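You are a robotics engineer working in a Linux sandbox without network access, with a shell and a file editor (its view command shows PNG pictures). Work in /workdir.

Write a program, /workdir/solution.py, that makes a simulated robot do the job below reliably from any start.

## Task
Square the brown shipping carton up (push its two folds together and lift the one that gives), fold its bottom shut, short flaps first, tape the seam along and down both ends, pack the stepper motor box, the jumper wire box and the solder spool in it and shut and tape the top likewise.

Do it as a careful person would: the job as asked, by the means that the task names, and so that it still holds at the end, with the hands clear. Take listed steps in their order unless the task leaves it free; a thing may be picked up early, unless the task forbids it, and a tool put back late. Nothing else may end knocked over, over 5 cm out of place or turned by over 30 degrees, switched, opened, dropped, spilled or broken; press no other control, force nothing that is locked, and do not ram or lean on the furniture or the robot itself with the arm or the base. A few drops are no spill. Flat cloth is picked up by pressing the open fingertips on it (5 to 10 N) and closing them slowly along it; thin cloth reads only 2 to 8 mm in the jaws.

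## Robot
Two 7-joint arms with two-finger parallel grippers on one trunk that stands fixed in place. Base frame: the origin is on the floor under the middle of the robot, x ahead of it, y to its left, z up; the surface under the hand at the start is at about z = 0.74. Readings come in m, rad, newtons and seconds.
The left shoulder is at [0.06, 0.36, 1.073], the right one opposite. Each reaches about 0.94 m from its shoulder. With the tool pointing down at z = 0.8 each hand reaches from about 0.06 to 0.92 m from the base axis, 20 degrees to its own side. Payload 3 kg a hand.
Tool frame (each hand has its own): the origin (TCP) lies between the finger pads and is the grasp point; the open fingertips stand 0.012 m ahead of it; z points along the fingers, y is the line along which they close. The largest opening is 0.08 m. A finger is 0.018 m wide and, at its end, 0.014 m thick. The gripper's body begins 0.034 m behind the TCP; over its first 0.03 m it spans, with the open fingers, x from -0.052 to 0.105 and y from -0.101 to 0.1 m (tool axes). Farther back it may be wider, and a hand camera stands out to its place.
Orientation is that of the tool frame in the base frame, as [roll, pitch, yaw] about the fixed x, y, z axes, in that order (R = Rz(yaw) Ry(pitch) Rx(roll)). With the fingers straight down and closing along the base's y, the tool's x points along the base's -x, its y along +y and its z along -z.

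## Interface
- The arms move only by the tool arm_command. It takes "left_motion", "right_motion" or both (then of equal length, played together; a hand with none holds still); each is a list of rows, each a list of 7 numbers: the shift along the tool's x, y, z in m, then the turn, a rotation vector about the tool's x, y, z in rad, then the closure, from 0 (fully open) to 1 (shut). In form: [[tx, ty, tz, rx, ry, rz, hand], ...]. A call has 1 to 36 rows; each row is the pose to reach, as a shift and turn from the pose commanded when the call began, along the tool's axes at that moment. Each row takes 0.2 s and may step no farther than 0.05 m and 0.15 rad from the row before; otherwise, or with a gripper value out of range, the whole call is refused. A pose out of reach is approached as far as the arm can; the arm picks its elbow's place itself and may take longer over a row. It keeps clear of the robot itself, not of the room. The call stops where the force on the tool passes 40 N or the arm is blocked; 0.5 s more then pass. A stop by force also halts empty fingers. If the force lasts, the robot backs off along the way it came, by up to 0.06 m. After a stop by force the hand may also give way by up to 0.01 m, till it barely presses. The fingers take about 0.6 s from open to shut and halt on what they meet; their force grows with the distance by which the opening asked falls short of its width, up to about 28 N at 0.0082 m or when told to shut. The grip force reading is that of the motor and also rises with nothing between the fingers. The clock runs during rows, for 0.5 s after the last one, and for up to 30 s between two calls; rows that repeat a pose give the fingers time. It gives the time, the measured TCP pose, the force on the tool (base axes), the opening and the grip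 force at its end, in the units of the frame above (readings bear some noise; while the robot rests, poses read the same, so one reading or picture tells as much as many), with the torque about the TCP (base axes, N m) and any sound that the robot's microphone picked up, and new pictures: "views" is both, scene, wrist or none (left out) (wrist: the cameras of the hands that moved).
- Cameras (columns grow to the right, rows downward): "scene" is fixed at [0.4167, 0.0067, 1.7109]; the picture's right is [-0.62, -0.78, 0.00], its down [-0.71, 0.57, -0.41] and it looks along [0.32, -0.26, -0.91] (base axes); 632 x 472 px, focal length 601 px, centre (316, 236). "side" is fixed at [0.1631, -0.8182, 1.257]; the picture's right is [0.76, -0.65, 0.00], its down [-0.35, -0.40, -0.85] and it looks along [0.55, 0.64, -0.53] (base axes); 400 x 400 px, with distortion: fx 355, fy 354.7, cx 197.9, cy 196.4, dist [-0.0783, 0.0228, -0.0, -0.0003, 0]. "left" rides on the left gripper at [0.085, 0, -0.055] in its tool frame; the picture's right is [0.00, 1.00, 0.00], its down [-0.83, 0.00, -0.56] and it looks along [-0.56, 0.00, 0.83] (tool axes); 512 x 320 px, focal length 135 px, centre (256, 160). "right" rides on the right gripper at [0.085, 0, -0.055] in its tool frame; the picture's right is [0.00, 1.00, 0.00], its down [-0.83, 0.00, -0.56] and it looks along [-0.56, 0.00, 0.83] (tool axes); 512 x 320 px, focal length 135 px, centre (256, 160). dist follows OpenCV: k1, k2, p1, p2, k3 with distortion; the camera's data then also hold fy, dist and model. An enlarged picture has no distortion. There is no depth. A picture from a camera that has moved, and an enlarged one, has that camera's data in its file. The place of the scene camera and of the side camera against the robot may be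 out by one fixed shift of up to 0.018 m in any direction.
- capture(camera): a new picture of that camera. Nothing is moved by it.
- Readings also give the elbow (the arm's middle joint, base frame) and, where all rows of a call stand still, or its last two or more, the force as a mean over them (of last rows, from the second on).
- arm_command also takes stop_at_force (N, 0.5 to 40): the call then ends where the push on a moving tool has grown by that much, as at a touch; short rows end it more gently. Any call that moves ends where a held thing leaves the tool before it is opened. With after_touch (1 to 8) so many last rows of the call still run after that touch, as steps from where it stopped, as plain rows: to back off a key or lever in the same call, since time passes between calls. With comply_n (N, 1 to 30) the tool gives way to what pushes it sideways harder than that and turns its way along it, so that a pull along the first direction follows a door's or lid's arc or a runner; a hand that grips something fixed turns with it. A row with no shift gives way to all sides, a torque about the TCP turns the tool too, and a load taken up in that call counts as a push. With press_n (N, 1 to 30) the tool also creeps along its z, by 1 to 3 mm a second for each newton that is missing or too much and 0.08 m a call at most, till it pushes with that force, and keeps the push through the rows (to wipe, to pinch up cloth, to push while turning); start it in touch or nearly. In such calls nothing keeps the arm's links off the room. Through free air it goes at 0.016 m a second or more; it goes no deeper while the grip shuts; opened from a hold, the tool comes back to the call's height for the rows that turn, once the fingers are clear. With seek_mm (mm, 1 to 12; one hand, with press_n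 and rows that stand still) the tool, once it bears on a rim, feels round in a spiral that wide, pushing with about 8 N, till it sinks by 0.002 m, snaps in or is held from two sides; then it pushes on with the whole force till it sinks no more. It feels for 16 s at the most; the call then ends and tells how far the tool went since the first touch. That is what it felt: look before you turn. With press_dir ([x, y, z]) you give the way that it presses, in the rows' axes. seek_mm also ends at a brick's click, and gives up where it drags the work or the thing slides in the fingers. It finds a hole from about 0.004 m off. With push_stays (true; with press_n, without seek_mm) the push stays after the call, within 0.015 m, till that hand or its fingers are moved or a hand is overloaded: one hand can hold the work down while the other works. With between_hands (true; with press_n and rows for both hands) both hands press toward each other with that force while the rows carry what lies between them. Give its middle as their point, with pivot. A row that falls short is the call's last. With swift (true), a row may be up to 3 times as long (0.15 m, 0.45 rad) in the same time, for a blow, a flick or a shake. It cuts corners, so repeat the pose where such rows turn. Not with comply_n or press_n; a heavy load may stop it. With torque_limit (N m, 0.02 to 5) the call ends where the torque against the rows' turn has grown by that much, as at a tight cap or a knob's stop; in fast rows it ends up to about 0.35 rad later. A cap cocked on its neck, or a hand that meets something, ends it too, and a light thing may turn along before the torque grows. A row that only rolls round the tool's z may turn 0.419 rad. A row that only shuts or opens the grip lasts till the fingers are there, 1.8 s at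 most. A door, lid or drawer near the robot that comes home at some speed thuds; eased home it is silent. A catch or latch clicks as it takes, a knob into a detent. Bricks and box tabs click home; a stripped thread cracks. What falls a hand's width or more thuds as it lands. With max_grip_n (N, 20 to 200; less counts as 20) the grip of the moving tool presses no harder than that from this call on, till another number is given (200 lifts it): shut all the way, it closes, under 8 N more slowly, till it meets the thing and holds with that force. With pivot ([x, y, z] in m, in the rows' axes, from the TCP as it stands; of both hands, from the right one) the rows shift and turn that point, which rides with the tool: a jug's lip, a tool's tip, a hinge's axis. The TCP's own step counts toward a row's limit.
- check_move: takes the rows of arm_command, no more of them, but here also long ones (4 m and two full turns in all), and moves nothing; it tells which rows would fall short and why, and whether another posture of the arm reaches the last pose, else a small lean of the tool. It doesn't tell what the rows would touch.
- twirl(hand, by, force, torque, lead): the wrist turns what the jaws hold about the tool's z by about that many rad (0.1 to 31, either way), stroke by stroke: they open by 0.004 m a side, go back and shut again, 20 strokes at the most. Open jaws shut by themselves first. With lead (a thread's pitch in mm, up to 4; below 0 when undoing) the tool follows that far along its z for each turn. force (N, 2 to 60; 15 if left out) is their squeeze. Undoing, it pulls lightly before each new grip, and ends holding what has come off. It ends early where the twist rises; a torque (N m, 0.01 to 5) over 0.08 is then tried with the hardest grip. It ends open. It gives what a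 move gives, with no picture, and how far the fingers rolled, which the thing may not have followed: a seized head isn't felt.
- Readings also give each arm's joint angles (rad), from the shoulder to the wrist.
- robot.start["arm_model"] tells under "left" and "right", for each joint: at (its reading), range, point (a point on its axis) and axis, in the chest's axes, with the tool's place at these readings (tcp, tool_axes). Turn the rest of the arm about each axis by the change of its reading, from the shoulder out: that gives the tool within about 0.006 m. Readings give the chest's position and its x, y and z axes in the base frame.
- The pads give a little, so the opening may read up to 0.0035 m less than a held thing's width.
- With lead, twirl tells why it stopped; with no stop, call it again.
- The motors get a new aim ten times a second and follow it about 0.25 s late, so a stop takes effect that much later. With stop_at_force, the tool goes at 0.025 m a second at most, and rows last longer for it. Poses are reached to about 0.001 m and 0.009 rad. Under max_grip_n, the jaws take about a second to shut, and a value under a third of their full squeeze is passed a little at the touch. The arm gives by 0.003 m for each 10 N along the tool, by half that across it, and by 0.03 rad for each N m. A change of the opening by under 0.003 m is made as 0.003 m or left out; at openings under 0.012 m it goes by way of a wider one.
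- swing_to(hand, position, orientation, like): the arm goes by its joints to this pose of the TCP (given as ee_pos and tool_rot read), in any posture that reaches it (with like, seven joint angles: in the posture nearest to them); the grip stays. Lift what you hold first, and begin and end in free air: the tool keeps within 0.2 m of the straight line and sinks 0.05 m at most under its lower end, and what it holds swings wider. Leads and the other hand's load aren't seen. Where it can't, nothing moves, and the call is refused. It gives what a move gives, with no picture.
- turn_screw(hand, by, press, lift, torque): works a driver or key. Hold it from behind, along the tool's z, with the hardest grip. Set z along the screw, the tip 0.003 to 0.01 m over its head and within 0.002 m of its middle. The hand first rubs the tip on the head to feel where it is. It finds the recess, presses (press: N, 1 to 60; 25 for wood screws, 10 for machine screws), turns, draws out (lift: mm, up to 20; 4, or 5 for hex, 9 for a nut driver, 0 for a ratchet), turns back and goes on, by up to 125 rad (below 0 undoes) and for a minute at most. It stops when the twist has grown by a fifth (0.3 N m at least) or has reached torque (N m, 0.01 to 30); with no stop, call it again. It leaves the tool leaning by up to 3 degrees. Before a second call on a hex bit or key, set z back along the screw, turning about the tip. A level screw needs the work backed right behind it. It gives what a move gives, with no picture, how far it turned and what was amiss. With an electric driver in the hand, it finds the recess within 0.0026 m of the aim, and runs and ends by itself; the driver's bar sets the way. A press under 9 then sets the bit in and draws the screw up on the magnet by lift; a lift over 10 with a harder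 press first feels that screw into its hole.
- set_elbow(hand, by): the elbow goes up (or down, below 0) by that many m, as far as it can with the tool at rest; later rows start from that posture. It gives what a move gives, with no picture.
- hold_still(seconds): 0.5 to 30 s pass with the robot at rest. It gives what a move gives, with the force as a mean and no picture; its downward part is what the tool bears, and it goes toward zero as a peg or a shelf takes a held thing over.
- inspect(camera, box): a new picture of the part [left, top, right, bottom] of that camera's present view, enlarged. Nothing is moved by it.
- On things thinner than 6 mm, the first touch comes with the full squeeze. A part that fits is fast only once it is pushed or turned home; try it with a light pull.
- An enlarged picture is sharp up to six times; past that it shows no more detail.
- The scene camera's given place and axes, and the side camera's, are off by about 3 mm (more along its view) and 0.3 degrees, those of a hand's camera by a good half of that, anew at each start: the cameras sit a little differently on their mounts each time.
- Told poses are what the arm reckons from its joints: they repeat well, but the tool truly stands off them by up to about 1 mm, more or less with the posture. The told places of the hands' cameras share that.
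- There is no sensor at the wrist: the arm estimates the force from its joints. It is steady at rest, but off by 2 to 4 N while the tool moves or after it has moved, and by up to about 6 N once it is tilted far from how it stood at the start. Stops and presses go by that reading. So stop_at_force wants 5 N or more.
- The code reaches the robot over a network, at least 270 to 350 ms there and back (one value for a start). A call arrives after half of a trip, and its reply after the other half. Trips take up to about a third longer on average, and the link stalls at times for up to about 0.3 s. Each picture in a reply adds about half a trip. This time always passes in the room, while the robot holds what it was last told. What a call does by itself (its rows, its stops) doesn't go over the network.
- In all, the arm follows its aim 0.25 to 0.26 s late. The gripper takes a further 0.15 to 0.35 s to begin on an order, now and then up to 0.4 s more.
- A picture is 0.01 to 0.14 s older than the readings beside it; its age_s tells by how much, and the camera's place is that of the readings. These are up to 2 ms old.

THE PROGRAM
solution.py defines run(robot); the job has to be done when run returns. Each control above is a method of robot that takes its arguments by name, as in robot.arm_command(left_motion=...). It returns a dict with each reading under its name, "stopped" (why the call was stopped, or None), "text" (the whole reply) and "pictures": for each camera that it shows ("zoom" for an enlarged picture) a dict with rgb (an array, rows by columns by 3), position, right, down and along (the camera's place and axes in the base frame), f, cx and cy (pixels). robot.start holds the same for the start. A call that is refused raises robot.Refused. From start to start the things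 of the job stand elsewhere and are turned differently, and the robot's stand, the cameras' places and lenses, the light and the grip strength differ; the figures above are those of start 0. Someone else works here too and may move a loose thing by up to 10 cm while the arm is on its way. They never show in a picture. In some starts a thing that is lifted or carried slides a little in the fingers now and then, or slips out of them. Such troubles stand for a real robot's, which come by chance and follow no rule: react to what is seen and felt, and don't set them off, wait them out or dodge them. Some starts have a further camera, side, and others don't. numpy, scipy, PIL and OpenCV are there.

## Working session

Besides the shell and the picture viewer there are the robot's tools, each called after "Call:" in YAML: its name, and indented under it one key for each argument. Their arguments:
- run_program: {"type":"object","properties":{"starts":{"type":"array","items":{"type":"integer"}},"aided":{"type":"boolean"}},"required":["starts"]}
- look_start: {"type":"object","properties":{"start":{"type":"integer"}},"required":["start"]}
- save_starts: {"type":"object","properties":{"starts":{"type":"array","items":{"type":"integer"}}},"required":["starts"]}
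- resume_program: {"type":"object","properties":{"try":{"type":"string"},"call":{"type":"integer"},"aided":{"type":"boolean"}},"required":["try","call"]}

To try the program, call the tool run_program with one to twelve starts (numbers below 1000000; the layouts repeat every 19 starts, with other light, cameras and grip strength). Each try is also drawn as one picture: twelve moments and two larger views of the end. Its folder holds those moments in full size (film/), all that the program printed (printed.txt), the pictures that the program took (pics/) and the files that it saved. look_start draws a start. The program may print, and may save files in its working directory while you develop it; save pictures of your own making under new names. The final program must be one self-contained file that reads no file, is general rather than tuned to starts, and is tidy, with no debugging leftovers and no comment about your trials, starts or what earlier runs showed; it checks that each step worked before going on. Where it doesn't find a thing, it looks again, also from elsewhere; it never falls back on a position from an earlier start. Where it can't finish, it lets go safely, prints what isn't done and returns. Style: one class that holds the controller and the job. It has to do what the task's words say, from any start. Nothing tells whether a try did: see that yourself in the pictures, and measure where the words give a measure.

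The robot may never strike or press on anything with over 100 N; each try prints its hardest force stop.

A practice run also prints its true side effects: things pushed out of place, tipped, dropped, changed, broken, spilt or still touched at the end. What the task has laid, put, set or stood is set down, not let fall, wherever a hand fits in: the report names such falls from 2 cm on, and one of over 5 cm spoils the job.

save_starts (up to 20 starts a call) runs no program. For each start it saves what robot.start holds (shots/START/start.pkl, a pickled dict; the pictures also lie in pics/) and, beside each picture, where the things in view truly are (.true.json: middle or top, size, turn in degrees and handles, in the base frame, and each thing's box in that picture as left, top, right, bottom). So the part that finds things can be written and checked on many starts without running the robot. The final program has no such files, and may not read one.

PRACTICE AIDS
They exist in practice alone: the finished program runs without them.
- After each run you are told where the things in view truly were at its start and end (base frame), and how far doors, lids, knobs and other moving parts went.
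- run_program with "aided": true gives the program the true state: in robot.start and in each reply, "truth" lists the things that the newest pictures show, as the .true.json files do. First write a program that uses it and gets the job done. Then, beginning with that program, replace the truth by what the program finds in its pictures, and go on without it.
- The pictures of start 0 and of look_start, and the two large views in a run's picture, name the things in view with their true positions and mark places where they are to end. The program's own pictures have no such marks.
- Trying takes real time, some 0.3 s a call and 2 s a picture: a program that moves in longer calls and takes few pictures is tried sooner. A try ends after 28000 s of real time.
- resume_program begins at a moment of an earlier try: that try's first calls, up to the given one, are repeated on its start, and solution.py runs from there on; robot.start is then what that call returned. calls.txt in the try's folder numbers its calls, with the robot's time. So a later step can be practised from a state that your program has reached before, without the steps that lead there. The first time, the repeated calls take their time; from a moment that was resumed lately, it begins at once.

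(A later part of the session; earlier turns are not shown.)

```bash
cd /workdir; cat src/2_control.py src/5_items.py
```

```text
class CartonPacker:
    """Controller and job. A waypoint is (position, axes, closure, speed); None or nothing keeps a part."""

    def __init__(self, robot):
        self.robot = robot
        self.reading = robot.start
        self.aim = {hand: self.pose(hand) for hand in SIDES}
        self.closure = {hand: 1 - self.gap(hand) / OPENING for hand in SIDES}
        self.loaded, self.heard = set(), ''
        self.cameras, self.views, self.screens = {}, [], ()
        self.sought = self.found = self.flat = self.lying = self.carton = self.gun = self.gun_home = self.taken = self.brought = self.taped = None
        self.items, self.flat_lane = {}, []

    # ------------------------------------------------------------------ controller

    def call(self, control, **arguments):
        reply = getattr(self.robot, control)(**arguments)
        if 'left_ee_pos' in reply:
            self.reading = reply
        self.heard += ''.join(line for line in reply['text'].split('\n') if line.startswith('heard'))
        return reply

    def pose(self, hand):
        angles = self.reading[hand + '_tool_rot']
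        return np.array(self.reading[hand + '_ee_pos']), Rotation.from_euler('xyz', angles).as_matrix()

    def gap(self, hand):
        return self.reading[hand + '_finger_gap']

    def force(self, hand):
        return np.array(self.reading[hand + '_force'])

    def rows(self, paths, speed, turn):
        """Cuts the hands' paths into rows of equal timing."""
        now = {hand: (*self.aim[hand], self.closure[hand]) for hand in paths}
        rows = {hand: [] for hand in paths}
        for index in range(max(map(len, paths.values()))):
            steps, goals = 1, {}
            for hand, path in paths.items():
                given = (*path[min(index, len(path) - 1)], None, None, None)
                goal = tuple(old if new is None else new for old, new in zip(now[hand], given))
                twist = Rotation.from_matrix(now[hand][1].T @ goal[1]).as_rotvec()
                length = np.linalg.norm(goal[0] - now[hand][0]) / min(0.2 * (given[3] or speed), 0.049)
                steps = max(steps, int(np.ceil(max(length, np.linalg.norm(twist) / min(0.2 * turn, 0.148)) - 0.001)))
                goals[hand] = goal, twist
            for hand, (goal, twist) in goals.items():
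                position, axes, _ = now[hand]
                for part in np.arange(1, steps + 1) / steps:
                    turned = axes @ Rotation.from_rotvec(twist * part).as_matrix()
                    rows[hand].append((position + (goal[0] - position) * part, turned, goal[2]))
                now[hand] = goal
        return rows

    def move(self, left=None, right=None, speed=0.24, turn=0.74, may_stop=False, **options):
        """Moves through waypoints. Tells whether it got there; a stop raises unless may_stop."""
        paths = {hand: path if isinstance(path, list) else [path]
                 for hand, path in (('left', left), ('right', right)) if path is not None}
        rows = self.rows(paths, speed, turn)
        for first in range(0, max(map(len, rows.values())), 36):
            motions = {}
            for hand in paths:
                origin, base = self.aim[hand]
                motions[hand + '_motion'] = [
                    np.r_[base.T @ (position - origin), Rotation.from_matrix(base.T @ axes).as_rotvec(),
                          np.clip(closure, 0, 1)].tolist() for position, axes, closure in rows[hand][first:first + 36]]
            reply = self.call('arm_command', **motions, **options)
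            for hand in paths:
                position, axes, self.closure[hand] = rows[hand][first:first + 36][-1]
                self.aim[hand] = position, axes
            self.loaded -= {hand for hand in paths if 'left the tool' in (reply['stopped'] or '')}
            short = [hand for hand in paths if 'out of reach' in reply['text'] and not self.has_arrived(hand)]
            self.aim.update({hand: self.pose(hand) for hand in (SIDES if reply['stopped'] else short)})
            if (reply['stopped'] or short) and may_stop:
                return False
            if reply['stopped'] or short:
                raise RuntimeError(f'a move was cut short ({reply["stopped"] or "a pose is out of reach"})')
        return True

    def has_arrived(self, hand):
        return all(np.linalg.norm(told - aimed) < limit for told, aimed, limit in zip(self.pose(hand), self.aim[hand], (0.004, 0.04)))

    def move_both(self, pairs, **options):
        return self.move([pair[0] for pair in pairs], [pair[1] for pair in pairs], **options)

    def move_hand(self, hand, path, **options):
        return self.move(**{hand: path}, **options)

    def shifted(self, hand, shift):
        return (self.aim[hand][0] + shift,)

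    def seize(self, hand, force):
        self.move_hand(hand, [(None, None, 1)] * 2, max_grip_n=force)
        self.loaded.add(hand)

    def release(self, hand, closure):
        self.loaded.discard(hand)
        self.move_hand(hand, [(None, None, closure)] * 2)

    def holds(self, hand):
        return hand in self.loaded and self.gap(hand) > 0.012

    def carry(self, hand, path):
        """Moves a hand that holds a thing, and makes sure that the thing comes along."""
        if self.holds(hand):
            self.move_hand(hand, path)
        if not self.holds(hand):
            raise RuntimeError('the thing is no longer in the fingers')

    def swing(self, hand, position, axes, like):
        angles = Rotation.from_matrix(axes).as_euler('xyz')
        reply = self.call('swing_to', hand=hand, position=position.tolist(), orientation=angles.tolist(), like=like)
        self.aim[hand] = position, axes
        if reply['stopped']:
            self.aim = {hand: self.pose(hand) for hand in SIDES}
            raise RuntimeError(f'a swing was cut short ({reply["stopped"]})')

    def go_home(self, *hands):
        """Takes hands that are in free air back beside the work, in the arms' usual posture."""
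        hands = [hand for hand in hands or SIDES if np.linalg.norm(self.aim[hand][0] - HOME[hand]) > 0.005]
        if hands:
            self.move(**{hand: ((self.aim[hand][0] + HOME[hand]) / 2 * (X + Y) + max(self.aim[hand][0][2], 1.03) * Z, None, 0)
                         for hand in hands})
        for hand in hands:
            try:
                self.swing(hand, HOME[hand], down(0), POSTURE[hand])
            except self.robot.Refused:
                self.move_hand(hand, self.turning(hand, HOME[hand], 0))

    def reach_in(self, hand, path):
        """Moves one hand while the other makes room for it."""
        self.move(**{name: path if name == hand else (HOME[name] + Y * side * 0.2,) for name, side in SIDES.items()})

    def yaw(self, hand):
        closing = self.aim[hand][1] @ Y
        return hand_yaw(hand, np.degrees(np.arctan2(-closing[0], closing[1])))

    def turning(self, hand, position, yaw, lean=0.0, first_lean=0.0, start=None):
        """Waypoints to a pose with the fingers down, turning the way that the wrist allows."""
        start, first, last = self.aim[hand][0] if start is None else start, self.yaw(hand), hand_yaw(hand, yaw)
        parts = np.linspace(0, 1, 2 + int(abs(last - first) / 60))[1:]
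        return [(start + (position - start) * part, down(first + (last - first) * part, first_lean + (lean - first_lean) * part))
                for part in parts]

    # ------------------------------------------------------------------ the things to pack

    def things_besides(self, name):
        return [(*self.items[other], SIZES[other]) for other in self.items if other != name]

    def best_grasp(self, name, boxes, lean):
        """The left hand's easiest (yaw, lean) on a thing, or None."""
        place, yaw = self.items[name]
        room, yaw = max((ease('left', place + grip_height(name), yaw + turn, lean, boxes)
                         - abs(wrap(yaw + turn + 70)) / 1e5, yaw + turn) for turn in range(0, 360, SYMMETRY[name]))
        return (yaw, lean) if room > 0 else None

    def packing_grasp(self, name, ignored=None):
        """The grasp with which a thing can be packed when its turn has come, or None."""
        later = list(STACK)[list(STACK).index(name) + 1:]
        boxes = [(*self.items[other], SIZES[other]) for other in later if other in self.items and other != ignored]
        return self.best_grasp(name, boxes + OPEN_CARTON, STACK[name][2])

    def room_aside(self, name, places, yaw):
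        """How far a thing at these places is from where the carton is turned about and worked on."""
        points = outline(name, places, yaw)
        lane = np.array([0.5, 0, TABLE]), 0, (0.36 if name == STEPPER else 0.28, 1, 0.1)
        turning = np.linalg.norm(points - STATION, axis=-1) - 0.148
        return np.min([turning] + [distance(points, box) for box in [lane] + self.flat_lane], axis=(0, -1))

    def in_the_way(self):
        """The things that lie where the carton needs room, or where they can't be taken up for packing."""
        return [name for name in STACK
                if self.room_aside(name, *self.items[name]) < 0 or not self.best_grasp(name, OPEN_CARTON, STACK[name][2])]

    def best_spot(self, name, boxes, lean, aside):
        """(merit, place, yaw) of a free spot where a thing can be set down with this lean and is easy to pack from."""
        order = list(STACK)
        leaving = self.in_the_way() if aside else []
        later = [(*self.items[other], SIZES[other]) for other in order[order.index(name) + 1:]
                 if other in self.items and other not in leaving]
        hands = [(self.items[other][0] + grip_height(other), down(*self.packing_grasp(other, name)))
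                 for other in order[:order.index(name)] if other in self.items and self.packing_grasp(other, name)]
        best = -np.inf, None, None
        for yaw in range(-195, 31, 15):
            places = spots_to_pack_from(name, yaw)
            needed = np.minimum(ease('left', places + grip_height(name), yaw, lean, boxes),
                                np.min([distance(outline(name, places, yaw), box) for box in boxes], axis=(0, -1)) - 0.008)
            if aside:
                needed = np.minimum(needed, self.room_aside(name, places, yaw) - 0.006)
            places, needed = places[needed > 0], needed[needed > 0]
            wanted = np.min([ease('left', places + grip_height(name), yaw, STACK[name][2], later + OPEN_CARTON)]
                            + [2 * hand_clearance(point - places, axes, [(0 * Z, yaw, SIZES[name])]) - 0.004
                               for point, axes in hands], axis=0)
            merit = (np.minimum(needed, 0.012) + np.clip(wanted, -0.02, 0.012) + 0.02 * (wanted > 0.004)
                     - np.linalg.norm(places[:, :2] - PARKING[name], axis=1) / 8)
            best = max([best, *((value, place, yaw) for value, place in zip(merit, places))], key=lambda spot: spot[0])
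        return best

    def plan_shift(self, name, carton, aside):
        """A move that carries the named thing, or one that hinders its grasp, to a good spot; or None."""
        apart = {other: np.linalg.norm(self.items[other][0] - self.items[name][0]) for other in self.items}
        for mover in sorted(apart, key=apart.get):
            rest = [(*self.items[other], SIZES[other]) for other in self.items if other not in (name, mover)] + carton
            boxes = self.things_besides(mover) + carton
            grasps = filter(None, (self.best_grasp(mover, boxes, lean) for lean in LEANS))
            if apart[mover] < 0.16 and any(self.best_grasp(name, rest, lean) for lean in LEANS):
                plans = [(*self.best_spot(mover, boxes, grasp[1], aside), grasp) for grasp in grasps]
                _, place, yaw, grasp = max(plans, key=lambda plan: plan[0], default=(None,) * 4)
                if place is not None and (mover == name or np.linalg.norm(place - self.items[mover][0]) > 0.025):
                    return (mover, (place, self.items[mover][1] + yaw - grasp[0]),
                            partial(self.shift_item, mover, grasp, (place, yaw), boxes))
        return None

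    def plan_slide(self, name, carton):
        """A move that draws a thing that can't be gripped where it lies to an easier place; or None."""
        (place, yaw), boxes = self.items[name], self.things_besides(name) + carton
        shifts = np.array([rot(Z, way) @ X * length for way in range(0, 360, 15) for length in (0.03, 0.06, 0.09, 0.12)])
        shifts = shifts[(place + shifts)[:, 1] < max(place[1], 0.21) + 0.001]
        tracks = place + shifts[:, None] * np.linspace(0.2, 1, 5)[:, None]
        room = np.min([distance(outline(name, tracks, yaw), box) for box in boxes], axis=(0, 2, 3))
        gain = np.max([ease('left', place + shifts + grip_height(name), yaw + turn, lean, boxes)
                       for turn, lean in product(range(0, 360, SYMMETRY[name]), (0, 25))], axis=0)
        for shift in shifts[np.argsort(np.linalg.norm(shifts, axis=1) / 50 - gain - np.minimum(room, 0.005) * 20)[:8]]:
            if pose := best_press(place + Z * SIZES[name][2], shift, boxes):
                return name, (place + shift, yaw), partial(self.slide_item, name, shift, *pose)
        return None

    def make_way(self, waiting, carton, aside):
        """Plans moves, each (thing, its new pose, action), until no thing is waiting any more, and makes the first."""
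        items, plans = self.items, []
        for order in permutations(waiting()):
            self.items, moves = dict(items), []
            while (names := [name for name in (*order, *STACK) if name in waiting()]) and len(moves) < 7:
                move = self.plan_shift(names[0], carton, aside) or self.plan_slide(names[0], carton)
                if not move:
                    break
                moves.append(move)
                self.items[move[0]] = move[1]
            plans += [(bool(names), len(moves), moves[0])] if moves else []
            if not names and len(moves) <= len(order):
                break
        self.items = items
        if not plans:
            raise RuntimeError('a thing to pack is out of reach')
        name, pose, action = min(plans, key=lambda plan: plan[:2])[2]
        action()
        self.items[name] = pose

    def uncover(self, name):
        """Lifts the open carton aside and draws out the thing that lay under its flap."""
        (place, yaw), across = self.items[name], rot(Z, STATION_YAW) @ Y
        shift = across * np.sign((place - STATION) @ across) * 0.08
        boxes = [(centre - shift - X * 0.02, *rest) for centre, *rest in OPEN_CARTON]
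        self.swivel(*self.carton, RIM_UPRIGHT, boxes[0][0])
        self.go_home()
        if pose := best_press(place + Z * SIZES[name][2], shift, boxes + self.things_besides(name)):
            self.slide_item(name, shift, *pose)
            self.items[name] = place + shift, yaw

    def slide_item(self, name, shift, hand, yaw, lean):
        """Presses a hand's fingertips on a thing and draws it over the table."""
        point = self.items[name][0] + unit(shift) * 0.008 + Z * SIZES[name][2]
        press, back = touching(point, Z, down(yaw, lean), 0.85) - Z * 0.003, down(yaw, lean) @ Z * -0.09
        self.reach_in(hand, self.turning(hand, press + back + Z * 0.12, yaw, lean) + [(press + back, None, 0.85)])
        self.expect(name, *self.items[name])
        self.confirm([hand])
        self.move_hand(hand, [(press + back / 6, None, None, 0.07), (press, None, None, 0.015),
                              (press + shift, None, None, 0.05), (press + shift + back / 3,), (press + shift + Z * 0.2,)])

    def take_item(self, name, yaw, lean):
        """Looks at a thing from close by, grips it and lifts it a little."""
        place, first = self.items[name]
        model = partial(placed, HUES[name], height=place[2] - TABLE)
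        self.reach_in('left', self.turning('left', np.r_[place[:2], CARRY_HEIGHT], yaw, lean)
                      + [(place + grip_height(name) + Z * 0.065, None, 0)])
        (x, y, seen), sure = self.measure(model, (*place[:2], first), first_steps(name), ['left'])
        turn = wrap(seen - first, SYMMETRY[name])
        if sure > 0.45:
            self.items[name] = np.array([x, y, place[2]]), seen
        if sure <= 0.45 or np.hypot(x - place[0], y - place[1]) > 0.012 or abs(turn) > 10:
            raise RuntimeError(f'the {name} has been moved')
        tcp = self.items[name][0] + grip_height(name)
        self.move(left=[(tcp + Z * 0.065, down(yaw + turn, lean)), (tcp + Z * 0.03,), (tcp, None, None, 0.06)])
        self.taken = tcp, yaw + turn, lean
        self.seize('left', 20)
        self.carry('left', [(tcp + Z * 0.02, None, None, 0.05)])

    def set_down(self, tcp):
        """Lowers the thing in the left hand until it stands. The fingers open only a little, so as not to jam against flaps."""
        self.move(left=(tcp - Z * 0.006,), speed=0.02, stop_at_force=6, may_stop=True)
        self.release('left', 1 - (self.gap('left') + 0.008) / OPENING)
        self.move(left=[self.shifted('left', Z * 0.03) + (None, None, 0.06), (np.r_[tcp[:2], CARRY_HEIGHT], None, 0)])

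    def put_item_back(self):
        tcp, yaw, lean = self.taken
        above = np.r_[self.aim['left'][0][:2], CARRY_HEIGHT]
        self.carry('left', [(above,)] + self.turning('left', np.r_[tcp[:2], CARRY_HEIGHT], yaw, lean, lean, above)
                   + [(tcp + Z * 0.02, None, None, 0.1)])
        self.set_down(tcp)

    def shift_item(self, name, grasp, spot, boxes):
        """Carries a thing to a spot, no higher than it has to."""
        self.take_item(name, *grasp)
        start, end = self.items[name][0], spot[0]
        track = np.linspace(start, end, 30)
        in_line = [box[2][2] for box in boxes if distance(track, box).min() < 0.13]
        lift = grip_height(name) + Z * (max(in_line, default=0) + 0.018)
        self.carry('left', [(start + lift,)] + self.turning('left', end + lift, spot[1], grasp[1], grasp[1], start + lift)
                   + [(end + grip_height(name) + Z * 0.015, None, None, 0.1)])
        self.set_down(end + grip_height(name))

    def slot(self, name):
        """Where a thing belongs in the carton."""
        return self.carton[0] + rot(Z, self.carton[1]) @ Y * STACK[name][0] + Z * STACK[name][1]

    def lower_into(self, name):
        """Carries the thing in the left hand into the carton."""
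        tcp, lean = self.slot(name) + grip_height(name), STACK[name][2]
        above = np.r_[self.aim['left'][0][:2], CARRY_HEIGHT]
        self.carry('left', [(above,)] + self.turning('left', np.r_[tcp[:2], CARRY_HEIGHT], self.carton[1] - 90, lean, self.taken[2], above))
        self.carry('left', [(tcp + Z * 0.075, None, None, 0.15), (tcp + Z * 0.045, None, None, 0.04)])
        self.set_down(tcp)

    def find_inside(self, name):
        """Looks down into the carton. Gives the thing's (place, yaw) if it lies in there."""
        (centre, yaw), slot = self.carton, self.slot(name)
        model, steps = partial(placed, LOOKS[name]), (*first_steps(name), 0)
        self.move(left=self.turning('left', np.r_[slot[:2], CARRY_HEIGHT], yaw - 90, STACK[name][2]))
        found, sure = self.measure(model, [(*slot[:2], yaw + turn, slot[2] - TABLE) for turn in range(0, 360, 90)], steps, ['left'])
        if sure < 0.65:
            floors = [(0.0035 + 0.03 * layer,) for layer in range(list(STACK).index(name) + 1)]
            found, sure = self.search(model, floors, steps, 'left', (), (centre, yaw, (LENGTH, WIDTH, HEIGHT)))
        if sure > (0.6 if name == STEPPER else 0.25):           # the stepper box has its colours in common with the others
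            return np.r_[found[:2], TABLE + found[3]], found[2]
        return None
```

```bash
cd /workdir; cat src/1_sight.py src/3_vision.py; cat dev/tail.py; cat dev/b.sh
```

```text
def block(xs, ys, zs):
    return np.array(list(product(xs, ys, zs)), float)


def disc(x, y, z, radius):
    return np.array([(x + radius * cos(angle), y + radius * sin(angle), z) for angle in range(0, 360, 15)])


def drum(x, y, radius):
    return np.r_[disc(x, y, -0.024, radius), disc(x, y, 0.024, radius)]


def placed(layers, x, y, yaw, height=0.0):
    """A model is a list of layers, each a colour and the convex parts that show it. This puts one on the table."""
    axes = rot(Z, yaw)
    return [(colour, [part @ axes.T + (x, y, TABLE + height) for part in parts]) for colour, parts in layers]


HANDLE, ROLL = block((-0.183, -0.063), (-0.04, -0.018), (-0.0155, 0.0155)), drum(0, 0, 0.055)
NOSE = np.r_[drum(0.11, -0.0595, 0.012), drum(0.025, -0.02, 0.02)]
PLATE = np.array([(x, y, -0.028) for x, y in ((-0.071, -0.047), (-0.071, 0.014), (0.06, 0.012), (0.124, -0.044), (0.119, -0.053))])
HIDDEN_BY = np.empty((0, 3))                                    # in a list of parts: those after it hide those before it
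LOOKS = {
    JUMPER: [('dark green', [block((-0.0525, 0.0525), (-0.024, 0.024), (0, 0.03))]),
             ('mint', [block((-0.0525, -0.0265), (-0.024, 0.024), [0.03])])],
    SPOOL: [('blue', [np.r_[disc(0, 0, 0.03, 0.027)[[k - 1, k]], disc(0, 0, 0.03, 0.02)[[k - 1, k]]] for k in range(24)]),
            ('pale', [disc(0, 0, 0.03, 0.0195)])],
    STEPPER: [('mint', [block((-0.025, -0.012), (-0.028, 0.028), [0.048])]),
              ('green', [block((-0.025, 0.025), (-0.028, 0.028), (0.036, 0.048)), HIDDEN_BY,
                         block((-0.012, 0.025), (-0.028, 0.028), [0.048])]),
              ('pale', [block((-0.025, 0.025), (-0.028, 0.028), [0.048])])],
    FLAT: [('brown', [block((-FLAT_LENGTH / 2, FLAT_LENGTH / 2), (-FLAT_WIDTH / 2, FLAT_WIDTH / 2), (0.002, 0.009))])],
    ON_END: [('brown', [block((-0.126, 0.053), (-0.078, 0.078), (0, 0.226))])]}

# From close by the things lie in the hand's shadow, where only their hues tell.
HUES = {JUMPER: LOOKS[JUMPER][:1], SPOOL: LOOKS[SPOOL][:1], STEPPER: LOOKS[STEPPER][1:2]}


def first_steps(name):
    return (0.015, 0.015, 6) if name == FLAT else (0.006, 0.006, 8 * (name != SPOOL))


def resting_gun(x, y, yaw, turn, pitch, height):
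    """The tape gun, turned about its handle from lying on its plate."""
    parts = [HANDLE, ROLL, HIDDEN_BY, PLATE] if turn == 180 else [HANDLE, ROLL, NOSE]
    parts = [part @ (rot(Y, -pitch) @ rot(X, turn)).T for part in parts]
    return placed([('red', parts[:1]), ('warm', parts)], x, y, yaw, height)


def lying_carton(x, y, yaw, wall):
    """The carton on its long side, its short walls raised by this angle; x, y are the middle of that side."""
    section = [(end * LENGTH / 2 - up * WIDTH * cos(wall), up * (CARD + WIDTH * abs(sin(wall))))
               for end, up in product((-1, 1), (0, 1))]
    return placed([('brown', [np.array([(u, side * FLAT_WIDTH / 2, z) for u, z in section for side in (-1, 1)])])], x, y, yaw)


def standing_carton(rim, x, y, yaw, skew, short, long):
    """The carton with its upper flaps turned in by these angles."""
    half = np.array([LENGTH, WIDTH]) / 2
    parts = [block((-half[0], half[0]), (-half[1], half[1]), [0])] * (rim == RIM_UPRIGHT)
    for side, (axis, angle, hinge) in product((-1, 1), ((0, short, rim - CARD), (1, long, rim))):
        faces, width = half[axis] + np.array([-CARD, CARD]) / 2, half[1 - axis] + CARD / 2
        wall = block(side * faces, (-width, width), (0, hinge - TABLE))
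        flap = np.array([(side * (face - reach * sin(angle)), end * (width - CARD), hinge - TABLE + reach * cos(angle))
                         for face, reach, end in product(faces, (0, FLAP), (-1, 1))])
        parts += [part[:, [axis, 1 - axis, 2]] for part in (wall, flap)]
    return placed([('brown', [part + np.outer(part[:, 1] * sin(skew), X) for part in parts])], x, y, yaw)


def project(camera, points):
    offset = points - camera['position']
    depth = np.maximum(offset @ camera['along'], 0.005)[..., None]
    return offset @ np.transpose([camera['right'], camera['down']]) / depth * camera['f'] + (camera['cx'], camera['cy'])


def back_project(camera, pixel, height):
    ray = np.array([(pixel[0] - camera['cx']) / camera['f'], (pixel[1] - camera['cy']) / camera['f'], 1])
    ray = ray @ np.array([camera['right'], camera['down'], camera['along']])
    return camera['position'] + ray * (height - camera['position'][2]) / ray[2]


def silhouette(view, parts):
    mask, shade = np.zeros(view['rgb'].shape[:2], np.uint8), 1
    for part in parts:
        if len(part):
            corners = np.clip(project(view, part) - 0.5, -9000, 9000) * 16
            cv2.fillConvexPoly(mask, cv2.convexHull(corners.astype(np.int32)), shade, shift=4)
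        else:
            shade = 0
    return mask


def tints(picture):
    """The logarithms of red to green, of blue to green and of the brightness."""
    light = np.log(cv2.GaussianBlur(picture['rgb'].astype(np.float32), (0, 0), 0.8) + 4)
    return np.dstack([light[..., 0] - light[..., 1], light[..., 2] - light[..., 1], light.mean(axis=2)])


def colour_cast(picture):
    """The tint in which a camera shows the grey table."""
    points = block(np.arange(0.42, 0.79, 0.01), np.arange(-0.6, 0.24, 0.01), [TABLE])
    pixels = project(picture, points).astype(int)
    pixels = pixels[(pixels >= 0).all(axis=1) & (pixels < picture['rgb'].shape[1::-1]).all(axis=1)]
    samples = tints(picture)[pixels[:, 1], pixels[:, 0]]
    samples = samples[samples[:, 2] > np.median(samples[:, 2]) - 0.8]
    warmth = samples[:, 0] - samples[:, 1]
    return np.median(samples[abs(warmth - np.percentile(warmth, 30)) < 0.08], axis=0) * [1, 1, 0]


def colour_maps(picture, cast, scale):
    """For each colour a map from -1 (not it) to 1; scale is the size of a pixel on the things."""
    red, blue, light = cv2.split(tints(picture) - np.float32(cast))
    coarse = cv2.resize(np.uint8(light * 40), None, fx=scale / 0.006, fy=scale / 0.006, interpolation=cv2.INTER_AREA)
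    light -= cv2.resize(cv2.medianBlur(coarse, 27).astype(np.float32) + 0.5, light.shape[::-1]) / 40
    green, pale = (-red - 0.14) / 0.12, (light - 0.13) / 0.12
    mint = np.minimum(green, (light + 0.3) / 0.25)
    maps = {'brown': np.minimum.reduce([(-blue - 0.2 * red - 0.112) / 0.07, red / 0.06, (0.65 - red) / 0.15]),
            'red': (red + 0.6 * blue - 0.35) / 0.25, 'warm': (red - 0.16) / 0.12,
            'green': green, 'mint': mint, 'pale': np.maximum(pale, mint),
            'dark green': np.maximum(green, (-light - 0.75) / 0.3), 'blue': np.minimum(blue - red - 0.25, blue - 0.18) / 0.2}
    return {colour: cv2.GaussianBlur(np.clip(values, -1, 1), (0, 0), max(0.6, 0.0008 / scale)) for colour, values in maps.items()}


def match(views, layers):
    """The area of the right colour that a model covers in the views, less that of the wrong one."""
    total = 0.0
    for view, (colour, parts) in product(views, layers):
        mask = silhouette(view, parts)
        total += cv2.mean(view[colour], mask)[0] * cv2.countNonZero(mask) * view['scale'] ** 2
    return total


def likeness(views, layers):
    """From 0 to 1, how well a model's layers agree with the patches of their colours, as far as they are in sight."""
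    shares = []
    for colour, parts in layers:
        common, union, seen = 0, 1e-6, 0
        for view in views:
            inside = silhouette(view, parts) > 0
            near = cv2.distanceTransform(np.uint8(~inside), cv2.DIST_L2, 3) < 0.2 * np.sqrt(inside.sum())
            common += np.sum(inside & (view[colour] > 0)) * view['scale'] ** 2
            union += np.sum(inside & (view[colour] < 0) | near & (view[colour] > 0)) * view['scale'] ** 2
            seen = max(seen, np.sum(inside & (view[colour] != 0)) / (np.sum(inside) + 20))
        shares.append(common / union * min(1, seen / 0.35))
    return np.prod(shares) ** (1 / len(shares))


def fit(views, model, guess, steps):
    """The model's parameters that match the views best, sought from a guess; those with no step stay."""
    guess, steps = np.array(guess, float), np.diag(steps)[np.flatnonzero(steps)]
    for size in (1, 0.3):
        simplex = np.vstack([np.zeros(len(steps)), np.eye(len(steps))]) * size
        guess = guess + minimize(lambda change: -match(views, model(*(guess + change @ steps))), simplex[0], method='Nelder-Mead',
                                 options={'initial_simplex': simplex, 'xatol': 0.03, 'fatol': 1, 'maxfev': 300}).x @ steps
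    return guess



    # ------------------------------------------------------------------ looking

    def learn_cameras(self):
        """Notes each camera's colour cast and how it sits on its hand."""
        for name in CAMERAS:
            picture = self.call('capture', camera=name)['pictures'][name]
            self.cameras[name] = {key: picture[key] for key in ('position', 'right', 'down', 'along', 'f', 'cx', 'cy')}
            self.cameras[name].update(shift=np.zeros(3), cast=colour_cast(picture), size=picture['rgb'].shape[1::-1],
                                      pose=self.pose(name) if name in SIDES else None)

    def camera(self, name):
        camera = self.cameras[name]
        if name not in SIDES:
            return dict(camera, position=camera['position'] + camera['shift'])
        (then, first), (now, axes) = camera['pose'], self.pose(name)
        turn = axes @ first.T
        return dict(camera, position=now + turn @ (camera['position'] - then),
                    **{key: turn @ camera[key] for key in ('right', 'down', 'along')})

    def robot_parts(self, camera):
        """The parts of the robot that can hide things from this camera."""
        parts = []
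        for hand, side in SIDES.items():
            (tcp, axes), half = self.pose(hand), self.gap(hand) / 2
            tool = [np.r_[block((-0.011, 0.011), (way * (half - 0.001), way * (half + 0.016)), [0.013]),
                          block((-0.014, 0.014), (way * (half - 0.001), way * (half + 0.03)), [-0.036])] for way in (1, -1)]
            tool.append(block((-0.05, 0.026), (-0.104, 0.104), (-0.1, -0.034)))
            if hand != camera:
                tool += [block((0.03, 0.108), (-0.045, 0.045), (-0.08, -0.03)), block((-0.055, 0.055), (-0.055, 0.055), (-0.3, -0.1))]
                joints = tcp - axes[:, 2] * WRIST, self.reading[hand + '_elbow'], SHOULDER * [1, side, 1]
                bulks = [block(*[(-size, size)] * 3) + joint for size, joint in zip((0.07, 0.07, 0.065), joints)]
                bulks.append(block((-0.12, 0.12), (-0.12, 0.12), (-0.05, 0.05)) + joints[0] + unit(joints[1] - joints[0]) * 0.09)
                parts += [np.vstack([bulks[0], bulks[1], bulks[3]]), np.vstack(bulks[1:3])]
            parts += [tcp + part @ axes.T for part in tool]
        eye = self.camera(camera)
        return [part for part in parts if ((part - eye['position']) @ eye['along']).max() > 0.03]

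    def view(self, name, screens=(), around=None):
        """A new picture with its colour maps, blank where the robot or the screens hide things; enlarged round given points."""
        camera = self.camera(name)
        if around is None:
            picture, middle = self.call('capture', camera=name)['pictures'][name], STATION
        else:
            pixels, middle = np.clip(project(camera, around), 0, camera['size']), around.mean(axis=0)
            box = np.r_[pixels.min(axis=0), pixels.max(axis=0)].astype(int)
            if min(box[2:] - box[:2]) < 12:
                return None
            picture = self.call('inspect', camera=name, box=box.tolist())['pictures']['zoom']
        picture = dict(picture, position=picture['position'] + camera['shift'])
        scale = np.clip((middle - camera['position']) @ camera['along'], 0.08, None) / picture['f']
        free = 1 - silhouette(picture, [*self.robot_parts(name), *screens])
        maps = {colour: values * free for colour, values in colour_maps(picture, camera['cast'], scale).items()}
        return dict(picture, scale=scale, free=free, **maps)

    def measure(self, model, guesses, steps, cameras, screens=()):
        """Fits a model that is near one of the guesses to enlarged pictures. Gives its parameters and their likeness."""
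        guesses = np.atleast_2d(guesses)
        points = np.vstack([part for guess in guesses for _, parts in model(*guess) for part in parts])
        around = np.vstack([points + corner for corner in block((-0.04, 0.04), (-0.04, 0.04), [0])])
        views = self.views = [view for view in (self.view(name, screens, around) for name in cameras) if view]
        found = max((fit(views, model, guess, steps) for guess in guesses), key=lambda found: match(views, model(*found)))
        return found, likeness(views, model(*found))

    def search(self, model, rests, steps, camera, screens, within=BENCH):
        """Seeks a model all over a box's floor in one camera's picture. Gives its parameters and their likeness."""
        view = self.view(camera, screens)
        colour, parts = model(*STATION[:2], 0, *rests[0])[0]
        area = cv2.countNonZero(silhouette(view, parts))
        _, _, stats, centres = cv2.connectedComponentsWithStats(np.uint8(view[colour] > 0))
        best = (None, 0)
        for centre, rest in product(centres[1:][(stats[1:, 4] > area / 8) & (stats[1:, 4] < area * 8)], rests):
            guesses = []
            for yaw in range(0, 360, 20):
                anchor = np.vstack(model(0, 0, yaw, *rest)[0][1]).mean(axis=0)
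                guesses.append((*(back_project(view, centre + 0.5, anchor[2]) - anchor)[:2], yaw, *rest))
            guess = max(guesses, key=lambda guess: match([view], model(*guess)))
            if distance(np.r_[guess[:2], TABLE], within) < 0:
                found = fit([view], model, guess, steps)
                best = max(best, (found, likeness([view], model(*found))), key=lambda result: result[1])
        return best

    def locate(self, what, model, near, rests, steps, cameras, screens=()):
        """A model's parameters: x, y, yaw and the rest, for which there may be several guesses.

        They are measured near the given (place, yaw), else sought all over the table and from other places too.
        """
        def measured(*guesses):
            self.found, sure = self.measure(model, guesses, steps, cameras, screens)
            if what in STACK:                                   # the hand's camera is enough where the other one is dazzled
                sure = max(sure, likeness(self.views[-1:], model(*self.found)) - 0.1)
            return sure > enough

        self.sought, self.screens, enough = model, screens, SURE.get(what, 0.8)
        if near and measured(*((*near[0][:2], near[1], *rest) for rest in rests)):
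            return self.found
        hands, results = [name for name in cameras if name in SIDES], []
        for places in zip(*(LOOKOUTS[hand] for hand in hands)):
            self.go_home(*hands)
            self.move(**{hand: (np.array(place),) for hand, place in zip(hands, places)})
            results += [self.search(model, rests, steps, camera, screens) for camera in ('scene', *hands)]
            for rough, sure in sorted(results, key=lambda result: -result[1]):
                if sure > enough - 0.1 and measured(rough):
                    return self.found
        raise LookupError(f'the {what} is not to be seen')

    def find(self, name, cameras, near=None, screens=()):
        """The (place, yaw) of a thing that lies on the table."""
        x, y, yaw = self.locate(name, partial(placed, LOOKS[name]), near, [()], first_steps(name), cameras, screens)
        return np.array([x, y, TABLE]), yaw

    def find_items(self, names, cameras, screens=()):
        """Looks for the things to pack. A pose that is known already is kept if the pictures bear it out."""
        for name in names:
            known = self.items.get(name)
            place, yaw = self.find(name, cameras, known, screens)
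            if not known or np.linalg.norm(place - known[0]) > 0.007 or abs(yaw - known[1]) > 5:
                self.items[name] = place, yaw

    def find_gun(self, cameras, screens=()):
        """Measures the tape gun. Gives its place, its yaw and its turn about the handle."""
        x, y, yaw, turn, *_ = self.locate(GUN, resting_gun, self.gun, GUN_RESTS, (0.006, 0.006, 8, 0, 0, 0), cameras, screens)
        self.gun = np.array([x, y, TABLE]), GUN_YAW + wrap(yaw - GUN_YAW)
        return *self.gun, turn

    def find_flat(self, near=None):
        """The flat carton's centre and the way from its raised fold to the other, told by the slots between its flaps."""
        def slot(angle):
            points = block(np.arange(0.02, 0.05, 0.001), np.r_[-0.115:-0.06:0.005, 0.065:0.12:0.005], [0.008])
            depth = 0
            for view in self.views:
                pixels = np.float32(project(view, centre + points @ rot(Z, -angle)) - 0.5).reshape(30, -1, 2)
                in_sight = cv2.remap(view['free'], pixels, None, cv2.INTER_NEAREST).all(axis=0)
                if in_sight.sum() > 4:
                    profile = np.median(cv2.remap(tints(view)[..., 2], pixels, None, cv2.INTER_LINEAR)[:, in_sight], axis=1)
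                    depth += min(np.median(profile[:6]), np.median(profile[-6:])) - profile.min()
            return depth

        centre, yaw = self.find(FLAT, tuple(SIDES), near)
        return centre, 90 + wrap(max((yaw, yaw + 180), key=slot) - 90)

    def align_scene_camera(self, centre, angle):
        """Corrects the scene camera's place by the flat carton, as the hands' cameras have measured it."""
        found, sure = self.measure(partial(placed, LOOKS[FLAT]), (*centre[:2], angle), first_steps(FLAT), ['scene'])
        shift = self.cameras['scene']['shift'] + np.r_[centre[:2] - found[:2], 0]
        if sure > 0.65 and np.linalg.norm(shift) < 0.03:
            self.cameras['scene']['shift'] = shift

    def find_lying(self):
        """Measures the carton on its side. Gives the middle of that side, its angle and that of the short walls."""
        x, y, angle, wall = self.lying = self.locate('carton', lying_carton, (self.lying, self.lying[2]), [self.lying[3:]],
                                                     (0.01, 0.01, 4, 10), CAMERAS)
        if abs(wrap(angle - 90)) > 90:
            angle, wall = angle + 180, 180 - wall
        return np.array([x, y, TABLE]), 90 + wrap(angle - 90), wall

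    def find_standing(self, rim, *flaps):
        """Measures the standing carton, whose flaps should be at one of these (short, long) angles.

        Gives its centre, its yaw, its skew and the two angles.
        """
        x, y, yaw, *angles = self.locate('carton', partial(standing_carton, rim), self.carton, [(0, *angles) for angles in flaps],
                                         (0.008, 0.008, 4, 4, 15, 15), CAMERAS)
        self.carton = np.array([x, y, TABLE]), self.carton[1] + wrap(yaw - self.carton[1], 180)
        return *self.carton, *angles

    def expect(self, name, place, yaw):
        self.sought, self.found, self.screens = partial(placed, HUES.get(name, LOOKS[name])), np.r_[place[:2], yaw], ()

    def confirm(self, cameras=CAMERAS, tolerance=0.01):
        """With hands about to touch the thing that was found last, makes sure that it is still there. Gives how far off it looks."""
        steps = np.r_[0.006, 0.006, np.zeros(len(self.found) - 2)]
        found, _ = self.measure(self.sought, self.found, steps, cameras, self.screens)
        there, here = (max(likeness(self.views, [layer]) for layer in self.sought(*pose)) for pose in (self.found, found))
        offset = np.r_[found[:2] - self.found[:2], 0]
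        if here < 0.5 or np.linalg.norm(offset) > tolerance and here > there + 0.03:
            raise RuntimeError('the thing has been moved')
        return offset


# ======================= development harness =======================
import sys, re, pickle, traceback
np.set_printoptions(precision=4, suppress=True, linewidth=200)
LOG = open('log.txt', 'w')
def log(*a): print(*a, file=LOG, flush=True)
A = np.array
class Dev(CartonPacker):
    def __init__(s, robot):
        s.T = {}; s.stage_no = 0; s.n = RESUME.get('n', 0); s.states = {}; s.pend = None
        super().__init__(robot)
        s.__dict__.update(pickle.loads(RESUME['state']) if RESUME else {})
        if RESUME and 'gun_home' not in pickle.loads(RESUME['state']): s.gun = None
        s.note(robot.start)
        for c in s.cameras.values(): c.setdefault('shift', np.zeros(3))
    def note(s, o):
        for t in o.get('truth', []) or []: s.T[t['name'].replace('brown shipping carton', 'c')] = dict(t, n=s.n)
    def save(s):
        s.states[s.n] = pickle.dumps({k: v for k, v in s.__dict__.items() if k not in ('robot', 'reading', 'T', 'n', 'states', 'pend', 'views', 'sought', 'vlog') and not callable(v)})
        if s.pend:
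            tag, hs, o = s.pend; s.pend = None
            extra = [re.sub(r'out of reach, approached as far as the arm can: row \d+', 'out of reach', l)[:140] for l in o['text'].split('\n') if l and not l.startswith(('time_s', 'left_', 'right_', 'chest', 'left joints', 'right joints', 'stops so far'))]
            out = f"#{s.n} t{o['time_s']:.0f} {tag}"
            for h in hs:
                e = np.round((s.pose(h)[0] - s.aim[h][0]) * 1000).astype(int); q = A(o[h + '_joint angles'])
                lo, hi = A(s.robot.start.get('arm_model', LIM)[h]['range']).T if False else LIM
                m = np.minimum(q - lo, hi - q)
                out += f" |{h[0]} e{e.tolist()} F{np.round(o[h + '_force']).astype(int).tolist()}" + (f" gap{o[h + '_finger_gap'] * 1000:.1f}" if o[h + '_grasp_force'] > 5 else '') + (f" LIM q{np.round(q, 2).tolist()}" if m.min() < .15 else '')
            log(out.replace(', ', ','), *extra)
    def call(s, control, **k):
        s.save(); s.n += 1
        if s.n == RESUME.get('n', 0) + 760: raise SystemError('call cap')
        try: o = super().call(control, **k)
        except Exception as e:
            log('#', s.n, 'REFUSED', control, str(e)[:300]); raise
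        if o.get('pictures'): s.note(o); Dev.lastpic = list(o['pictures'].values())[0]['rgb']
        if control in ('arm_command', 'swing_to'):
            tag = [f.name for f in traceback.extract_stack() if f.name not in ('call', 'move', 'move_both', 'move_hand', 'carry', 'swing', 'grip', '<listcomp>', '<lambda>')][-1]
            s.pend = (tag[:12], [h for h in SIDES if h + '_motion' in k or k.get('hand') == h], o)
        return o
    def finish(s):
        s.save(); pickle.dump(s.states, open('states.pkl', 'wb'))
    def peek(s, *cams, tag=''):
        n0 = s.n + 1
        for c in cams or ('scene',): s.call('capture', camera=c)
        new = {k: t for k, t in s.T.items() if t['n'] >= n0}
        log('   PEEK', s.n, tag, ' '.join(''.join(w[0] for w in k.split()[1:]) + ':%.0f' % t['now'] for k, t in sorted(new.items()) if 'now' in t),
            *[f"{k[:8]}:{t.get('centre', t.get('top'))} y{t.get('yaw')}" + (f" t{t['tilt']}" if t.get('tilt') else '') for k, t in new.items() if k == 'c inside' or ('I' in tag and k in SIZES) or ('G' in tag and 'tape' in k)])
        return new
    def true_flat(s):
        new = s.peek('scene')
        if 'c back wall' not in new: new.update(s.peek('right', 'left'))
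        a = A(new['c back wall']['pivot']); u = unit(np.cross(A(new['c back wall']['axis']) * [1, 1, 0], Z)); a[2] = TABLE
        log('   flat', a + .185 * u, np.degrees(np.arctan2(u[1], u[0])))
        return a + 0.185 * u, np.degrees(np.arctan2(u[1], u[0]))
    def true_box(s, near, tag=''):
        t = s.peek('scene', tag=tag)['c inside']
        return A([*t['top'][:2], TABLE]), near + wrap(t['yaw'] - near, 180)
    def true_side(s):
        new = s.peek('scene'); t = new['c inside']; a = wrap(t['yaw'] + 90, 180)
        c = A([*t['top'][:2], TABLE]) + rot(Z, a) @ A([.045, -.0765 * cos(180 - s.T['c back wall']['now']), 0])
        log('   side', c, a); return c, a
    def zoom(s, cam, p, size):
        if cam in SIDES or not hasattr(s, 'cam_' + cam):
            c = s.call('capture', camera=cam)['pictures'][cam]; setattr(s, 'cam_' + cam, dict(c, rgb=np.zeros(c['rgb'].shape[:2] + (0,))))
        c = getattr(s, 'cam_' + cam)
        d = A(p) - c['position']; z = d @ c['along']; u = c['cx'] + c['f'] * (d @ c['right']) / z; v = c['cy'] + c['f'] * (d @ c['down']) / z; r = c['f'] * size / z / 2
        H, W = c['rgb'].shape[:2]
        return s.call('inspect', camera=cam, box=[int(max(0, u - r)), int(max(0, v - r)), int(min(W, u + r)), int(min(H, v + r))])
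    def tr(s, model, found):
        """truth against a fit"""
        T = {k: t for k, t in s.T.items() if t['n'] >= s.n - 2}; fn = getattr(model, 'func', model).__name__
        try:
            if fn == 'resting_gun':
                w = T['red tape gun']; name = GUN; per = 360; d = A(w['centre']) - w['handles'][0]; yaw = w['yaw']
                if found[3] == 180: yaw = np.degrees(np.arctan2(d[1], d[0])) + 10.9
                t = (*(w['handles'][0] + rot(Z, yaw) @ rot(Y, -found[4]) @ rot(X, found[3]) @ A([.125, .029, 0]))[:2], yaw); extra = f" tilt{w['tilt']} dz{d[2] * 1e3:.0f}" if w['tilt'] or found[3] else ''
            elif fn == 'placed':
                name = [k for k, v in [*LOOKS.items(), *HUES.items()] if v is model.args[0]][0]
                if name == FLAT:
                    w = T['c back wall']; a = A(w['pivot']); u = unit(np.cross(A(w['axis']) * [1, 1, 0], Z)); t = (*(a + .185 * u)[:2], np.degrees(np.arctan2(u[1], u[0]))); per = 180
                elif name == ON_END: return name
                else: w = T[name]; t = (*w['centre'][:2], w['yaw'] - 90); per = 1 if name == SPOOL else 360
                extra = f" tilt{w['tilt']}" if w.get('tilt') else ''
            else:
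                name = fn[:8]; per = 180; extra = ' T ' + ' '.join(''.join(w[0] for w in k.split()[1:]) + ':%.0f' % t['now'] for k, t in sorted(T.items()) if 'now' in t and (k == 'c back wall' or abs(t['now']) > 1.5 and 'flap' in k and abs(t['now'] - 90) > .7))
                ws = [t for k, t in T.items() if 'wall' in k]; b = T['c back wall']; c = T['c']
                t = (*((A(b['centre']) + c['centre']) / 2)[:2], c['yaw'])
            return f"{name[:8]} err({(found[0] - t[0]) * 1e3:.0f},{(found[1] - t[1]) * 1e3:.0f},{wrap(found[2] - t[2], per):.1f}){extra}"
        except KeyError:
            if fn == 'resting_gun': return GUN
            if fn != 'placed' and 'c inside' in T:
                w = T['c inside']; return f"{name} err~({(found[0] - w['top'][0]) * 1e3:.0f},{(found[1] - w['top'][1]) * 1e3:.0f},{wrap(found[2] - w['yaw'], 180):.1f}){extra}"
            return name[:8] + (extra if fn != 'placed' else '')
    def measure(s, model, guess, steps, cameras, screens=()):
        f, q = super().measure(model, guess, steps, cameras, screens)
        who = traceback.extract_stack()[-2].name
        log(f"   m{s.n} {who[:4]} {''.join(c[0] for c in cameras)} q{q * 100:.0f} ({f[0]:.3f},{f[1]:.3f},{','.join('%.0f' % v for v in f[2:])}) d{np.hypot(*(f[:2] - np.atleast_2d(guess)[0][:2])) * 1e3:.0f}", s.tr(model, f))
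        if os.environ.get('DRAW', '1'):
            ims = []
            for v in s.views:
                im = np.ascontiguousarray(v['rgb'][..., ::-1]); im[v['free'] == 0] //= 2
                for _, parts in model(*f): cv2.drawContours(im, cv2.findContours(silhouette(v, parts), cv2.RETR_LIST, cv2.CHAIN_APPROX_NONE)[0], -1, (0, 255, 255), 1)
                ims.append(cv2.resize(im, (400, 250)))
            if ims: cv2.imwrite(f'm{s.n:03d}.jpg', np.hstack(ims))
        return f, q
    def search(s, model, rest, steps, camera, *a):
        f, q = super().search(model, rest, steps, camera, *a)
        log(f"   s{s.n} {camera} q{q * 100:.0f}", '' if f is None else f"({f[0]:.3f},{f[1]:.3f},{','.join('%.0f' % v for v in f[2:])}) " + s.tr(model, f)); return f, q
    def job(s, last=99):
        if not s.cameras: s.go_home(); s.learn_cameras()
        st = s.stages()
        for i in range(s.stage_no, min(last, len(st))):
            s.stage_no = i; s.save(); log(f'== {i} {st[i][0]} @{s.n} t{s.reading["time_s"]:.0f}'); s.see_through(st[i][1])
        s.stage_no = i + 1; s.go_home(); log('== DONE', s.n)
import os, builtins
def print(*a, **k):
    if k: return builtins.print(*a, **k)
    log('!!', *a)
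LIM = A([[-2.86, -1.73, -2.86, 0.1, -2.86, -0.58, -3.65], [2.86, 1.73, 2.86, 3.04, 2.86, 3.12, 2.08]])
def run(robot):
    b = Dev(robot)
    try: main(b)
    except Exception:
        log(traceback.format_exc()[-500:]); b.peek('scene', 'left', 'right', tag='IG')
    finally: b.finish()
_cg = CartonPacker.carry_gun
def _cg2(s, path):
    try: _cg(s, path)
    finally:
        if s.reading.get('pictures', {}).get('right') is not None or True:
            p = getattr(s, 'lastpic', None)
            if p is not None:
                g = p[..., 1]; r, c = g.shape; log('   gunsit', np.median(g[:r // 2, c * 2 // 5:c * 3 // 5]), round(g.mean() / 3))
Dev.carry_gun = _cg2
#!/bin/bash
python3 /workdir/dev/brief.py "$@" | grep -av "roll |r.*LIM\|alig s q9\|lies l q[6-9]\| q0 $\|meas slr q[89]\|meas s\?l q[5-9].*err(-\?[0-7],-\?[0-7],\|s[0-9]* scene q[3-6].*tape gun$" | grep -av "^   s[0-9]\|flat car err(-\?[0-7],-\?[0-7],\|meas sr q8.*,0,0,0) d[0-9]* tape gun err(-\?[0-8],-\?[0-8],-\?[01]\.[0-9])$\|^  #.*held thing left" | cut -c1-150
```

```bash
cd /workdir; ls runs | tail -20; grep -n -a -B6 -A6 "force" runs/098_start82/log.txt | cut -c1-190 | head -60
```

```text
093_start58
094_start58
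095_start58
096_start58
097_start58
098_start33
098_start73
098_start77
098_start78
098_start79
098_start82
098_start84
098_start85
098_start89
098_start92
099_start92
100_start92
101_start92
102_start78
103_start79
23-#29 t32 reach_in |l e[0,0,-1] F[-1,1,-2] |r e[0,0,0] F[-1,0,-1]
24-   m30 take l q81 (0.750,-0.118,338) d3 jumper w err(2,1,0.7)
25-#31 t34 take_item |l e[0,0,0] F[0,1,-1]
26-#32 t37 seize |l e[0,0,0] F[0,0,-1] gap47.0
27-#33 t38 take_item |l e[0,1,0] F[-2,0,-3] gap47.0
28-#34 t41 shift_item |l e[0,0,0] F[-2,1,-2] gap47.0
29:#35 t43 set_down |l e[0,0,0] F[-2,1,-1] gap47.0 stopped in row 6 (left hand): the force on the tool changed by as much as was asked; the commanded pose now lies on the row's line, as far 
30-#36 t45 release |l e[0,1,0] F[-2,2,-1]
31-#37 t47 set_down |l e[-1,1,0] F[-2,0,-1]
32-#38 t49 go_home |l e[-1,0,0] F[-1,0,-2] |r e[-1,0,0] F[-2,-1,0]
33-#39 t54 go_home |l e[0,0,-1] F[-1,-1,0]
34-#40 t56 go_home |r e[0,1,0] F[0,-3,-2]
35-   m42 meas lr q97 (0.472,-0.222,49) d0 flat car err(-0,-4,0.2)
--
40-#50 t68 reach_in |l e[0,0,1] F[-2,1,-1] |r e[0,0,0] F[0,0,-1]
41-   m51 take l q79 (0.741,0.114,0) d4 solder s err(1,2,0.0)
42-#52 t70 take_item |l e[0,0,0] F[-2,0,-2]
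43-#53 t73 seize |l e[0,0,0] F[-2,0,-2] gap53.1
44-#54 t74 take_item |l e[0,0,0] F[-2,1,-4] gap53.1
45-#55 t79 shift_item |l e[0,0,0] F[0,0,1] gap53.1
46:#56 t81 set_down |l e[0,0,0] F[0,0,3] gap53.1 stopped in row 6 (left hand): the force on the tool changed by as much as was asked; the commanded pose now lies on the row's line, as far a
47-#57 t83 release |l e[0,0,0] F[0,0,3]
48-#58 t85 set_down |l e[-1,1,0] F[-1,0,2]
49-#59 t87 go_home |l e[-1,1,0] F[0,0,2] |r e[-1,0,0] F[1,-2,-1]
50-#60 t89 go_home |l e[0,1,0] F[0,0,0]
51-#61 t90 go_home |r e[0,0,0] F[-1,-2,-2]
52-   m63 meas lr q97 (0.472,-0.221,49) d0 flat car err(0,-3,0.2)
--
57-#71 t99 reach_in |l e[0,-1,0] F[-2,0,-1] |r e[0,0,0] F[0,-2,-2]
58-   m72 take l q91 (0.531,0.086,62) d1 stepper  err(1,-1,-0.2)
59-#73 t102 take_item |l e[0,0,0] F[-1,2,0]
60-#74 t104 seize |l e[0,0,0] F[-1,1,0] gap49.3
61-#75 t106 take_item |l e[0,0,0] F[0,0,-4] gap49.3
62-#76 t108 shift_item |l e[0,0,0] F[-1,0,-2] gap49.3
63:#77 t110 set_down |l e[0,0,0] F[0,-1,-2] gap49.3 stopped in row 6 (left hand): the force on the tool changed by as much as was asked; the commanded pose now lies on the row's line, as far
64-#78 t112 release |l e[0,0,0] F[-1,-1,0]
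65-#79 t114 set_down |l e[-1,1,0] F[0,-1,-1]
66-#80 t116 go_home |l e[0,-1,0] F[0,0,-1] |r e[0,-1,0] F[-2,0,-3]
67-#81 t119 go_home |l e[-1,0,0] F[0,0,-1]
68-#82 t120 go_home |r e[0,-1,0] F[0,-3,-2]
69-   m84 meas lr q97 (0.473,-0.222,49) d1 flat car err(0,-4,0.0)
--
230-   m303 take l q83 (0.778,0.212,-375) d2 jumper w err(-1,2,0.4)
231-#304 t507 take_item |l e[0,1,0] F[-1,-1,-1]
232-#305 t509 seize |l e[0,1,1] F[-1,0,2] gap47.0
233-#306 t511 take_item |l e[0,0,-1] F[-2,0,-4] gap47.0
234-#307 t516 lower_into |l e[0,0,0] F[-1,0,0] gap47.0
235-#308 t518 lower_into |l e[0,0,0] F[-2,1,2] gap47.0
236:#309 t522 set_down |l e[0,0,0] F[-1,0,0] gap47.0 stopped in row 13 (left hand): the force on the tool changed by as much as was asked; the commanded pose now lies on the row's line, as f
237-#310 t523 release |l e[0,0,0] F[-1,0,0]
238-#311 t526 set_down |l e[0,0,-1] F[0,0,1]
239-#312 t527 find_inside |l e[0,0,-1] F[0,0,1]
240-   m313 find l q82 (0.582,-0.034,108,0) d1 jumper w err(-0,0,-1.0)
241-== 9 pack the solder spool @313 t527
242-#314 t531 go_home |l e[1,-2,-1] F[-1,-1,0] |r e[0,-1,0] F[-3,-2,-1]
--
249-   m325 take l q82 (0.681,0.208,-225) d2 solder s err(-1,-1,0.0)
250-#326 t546 take_item |l e[0,1,0] F[0,-1,1]
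251-#327 t548 seize |l e[0,1,0] F[0,-1,1] gap52.9
252-#328 t549 take_item |l e[-1,0,1] F[0,0,0] gap52.9
```

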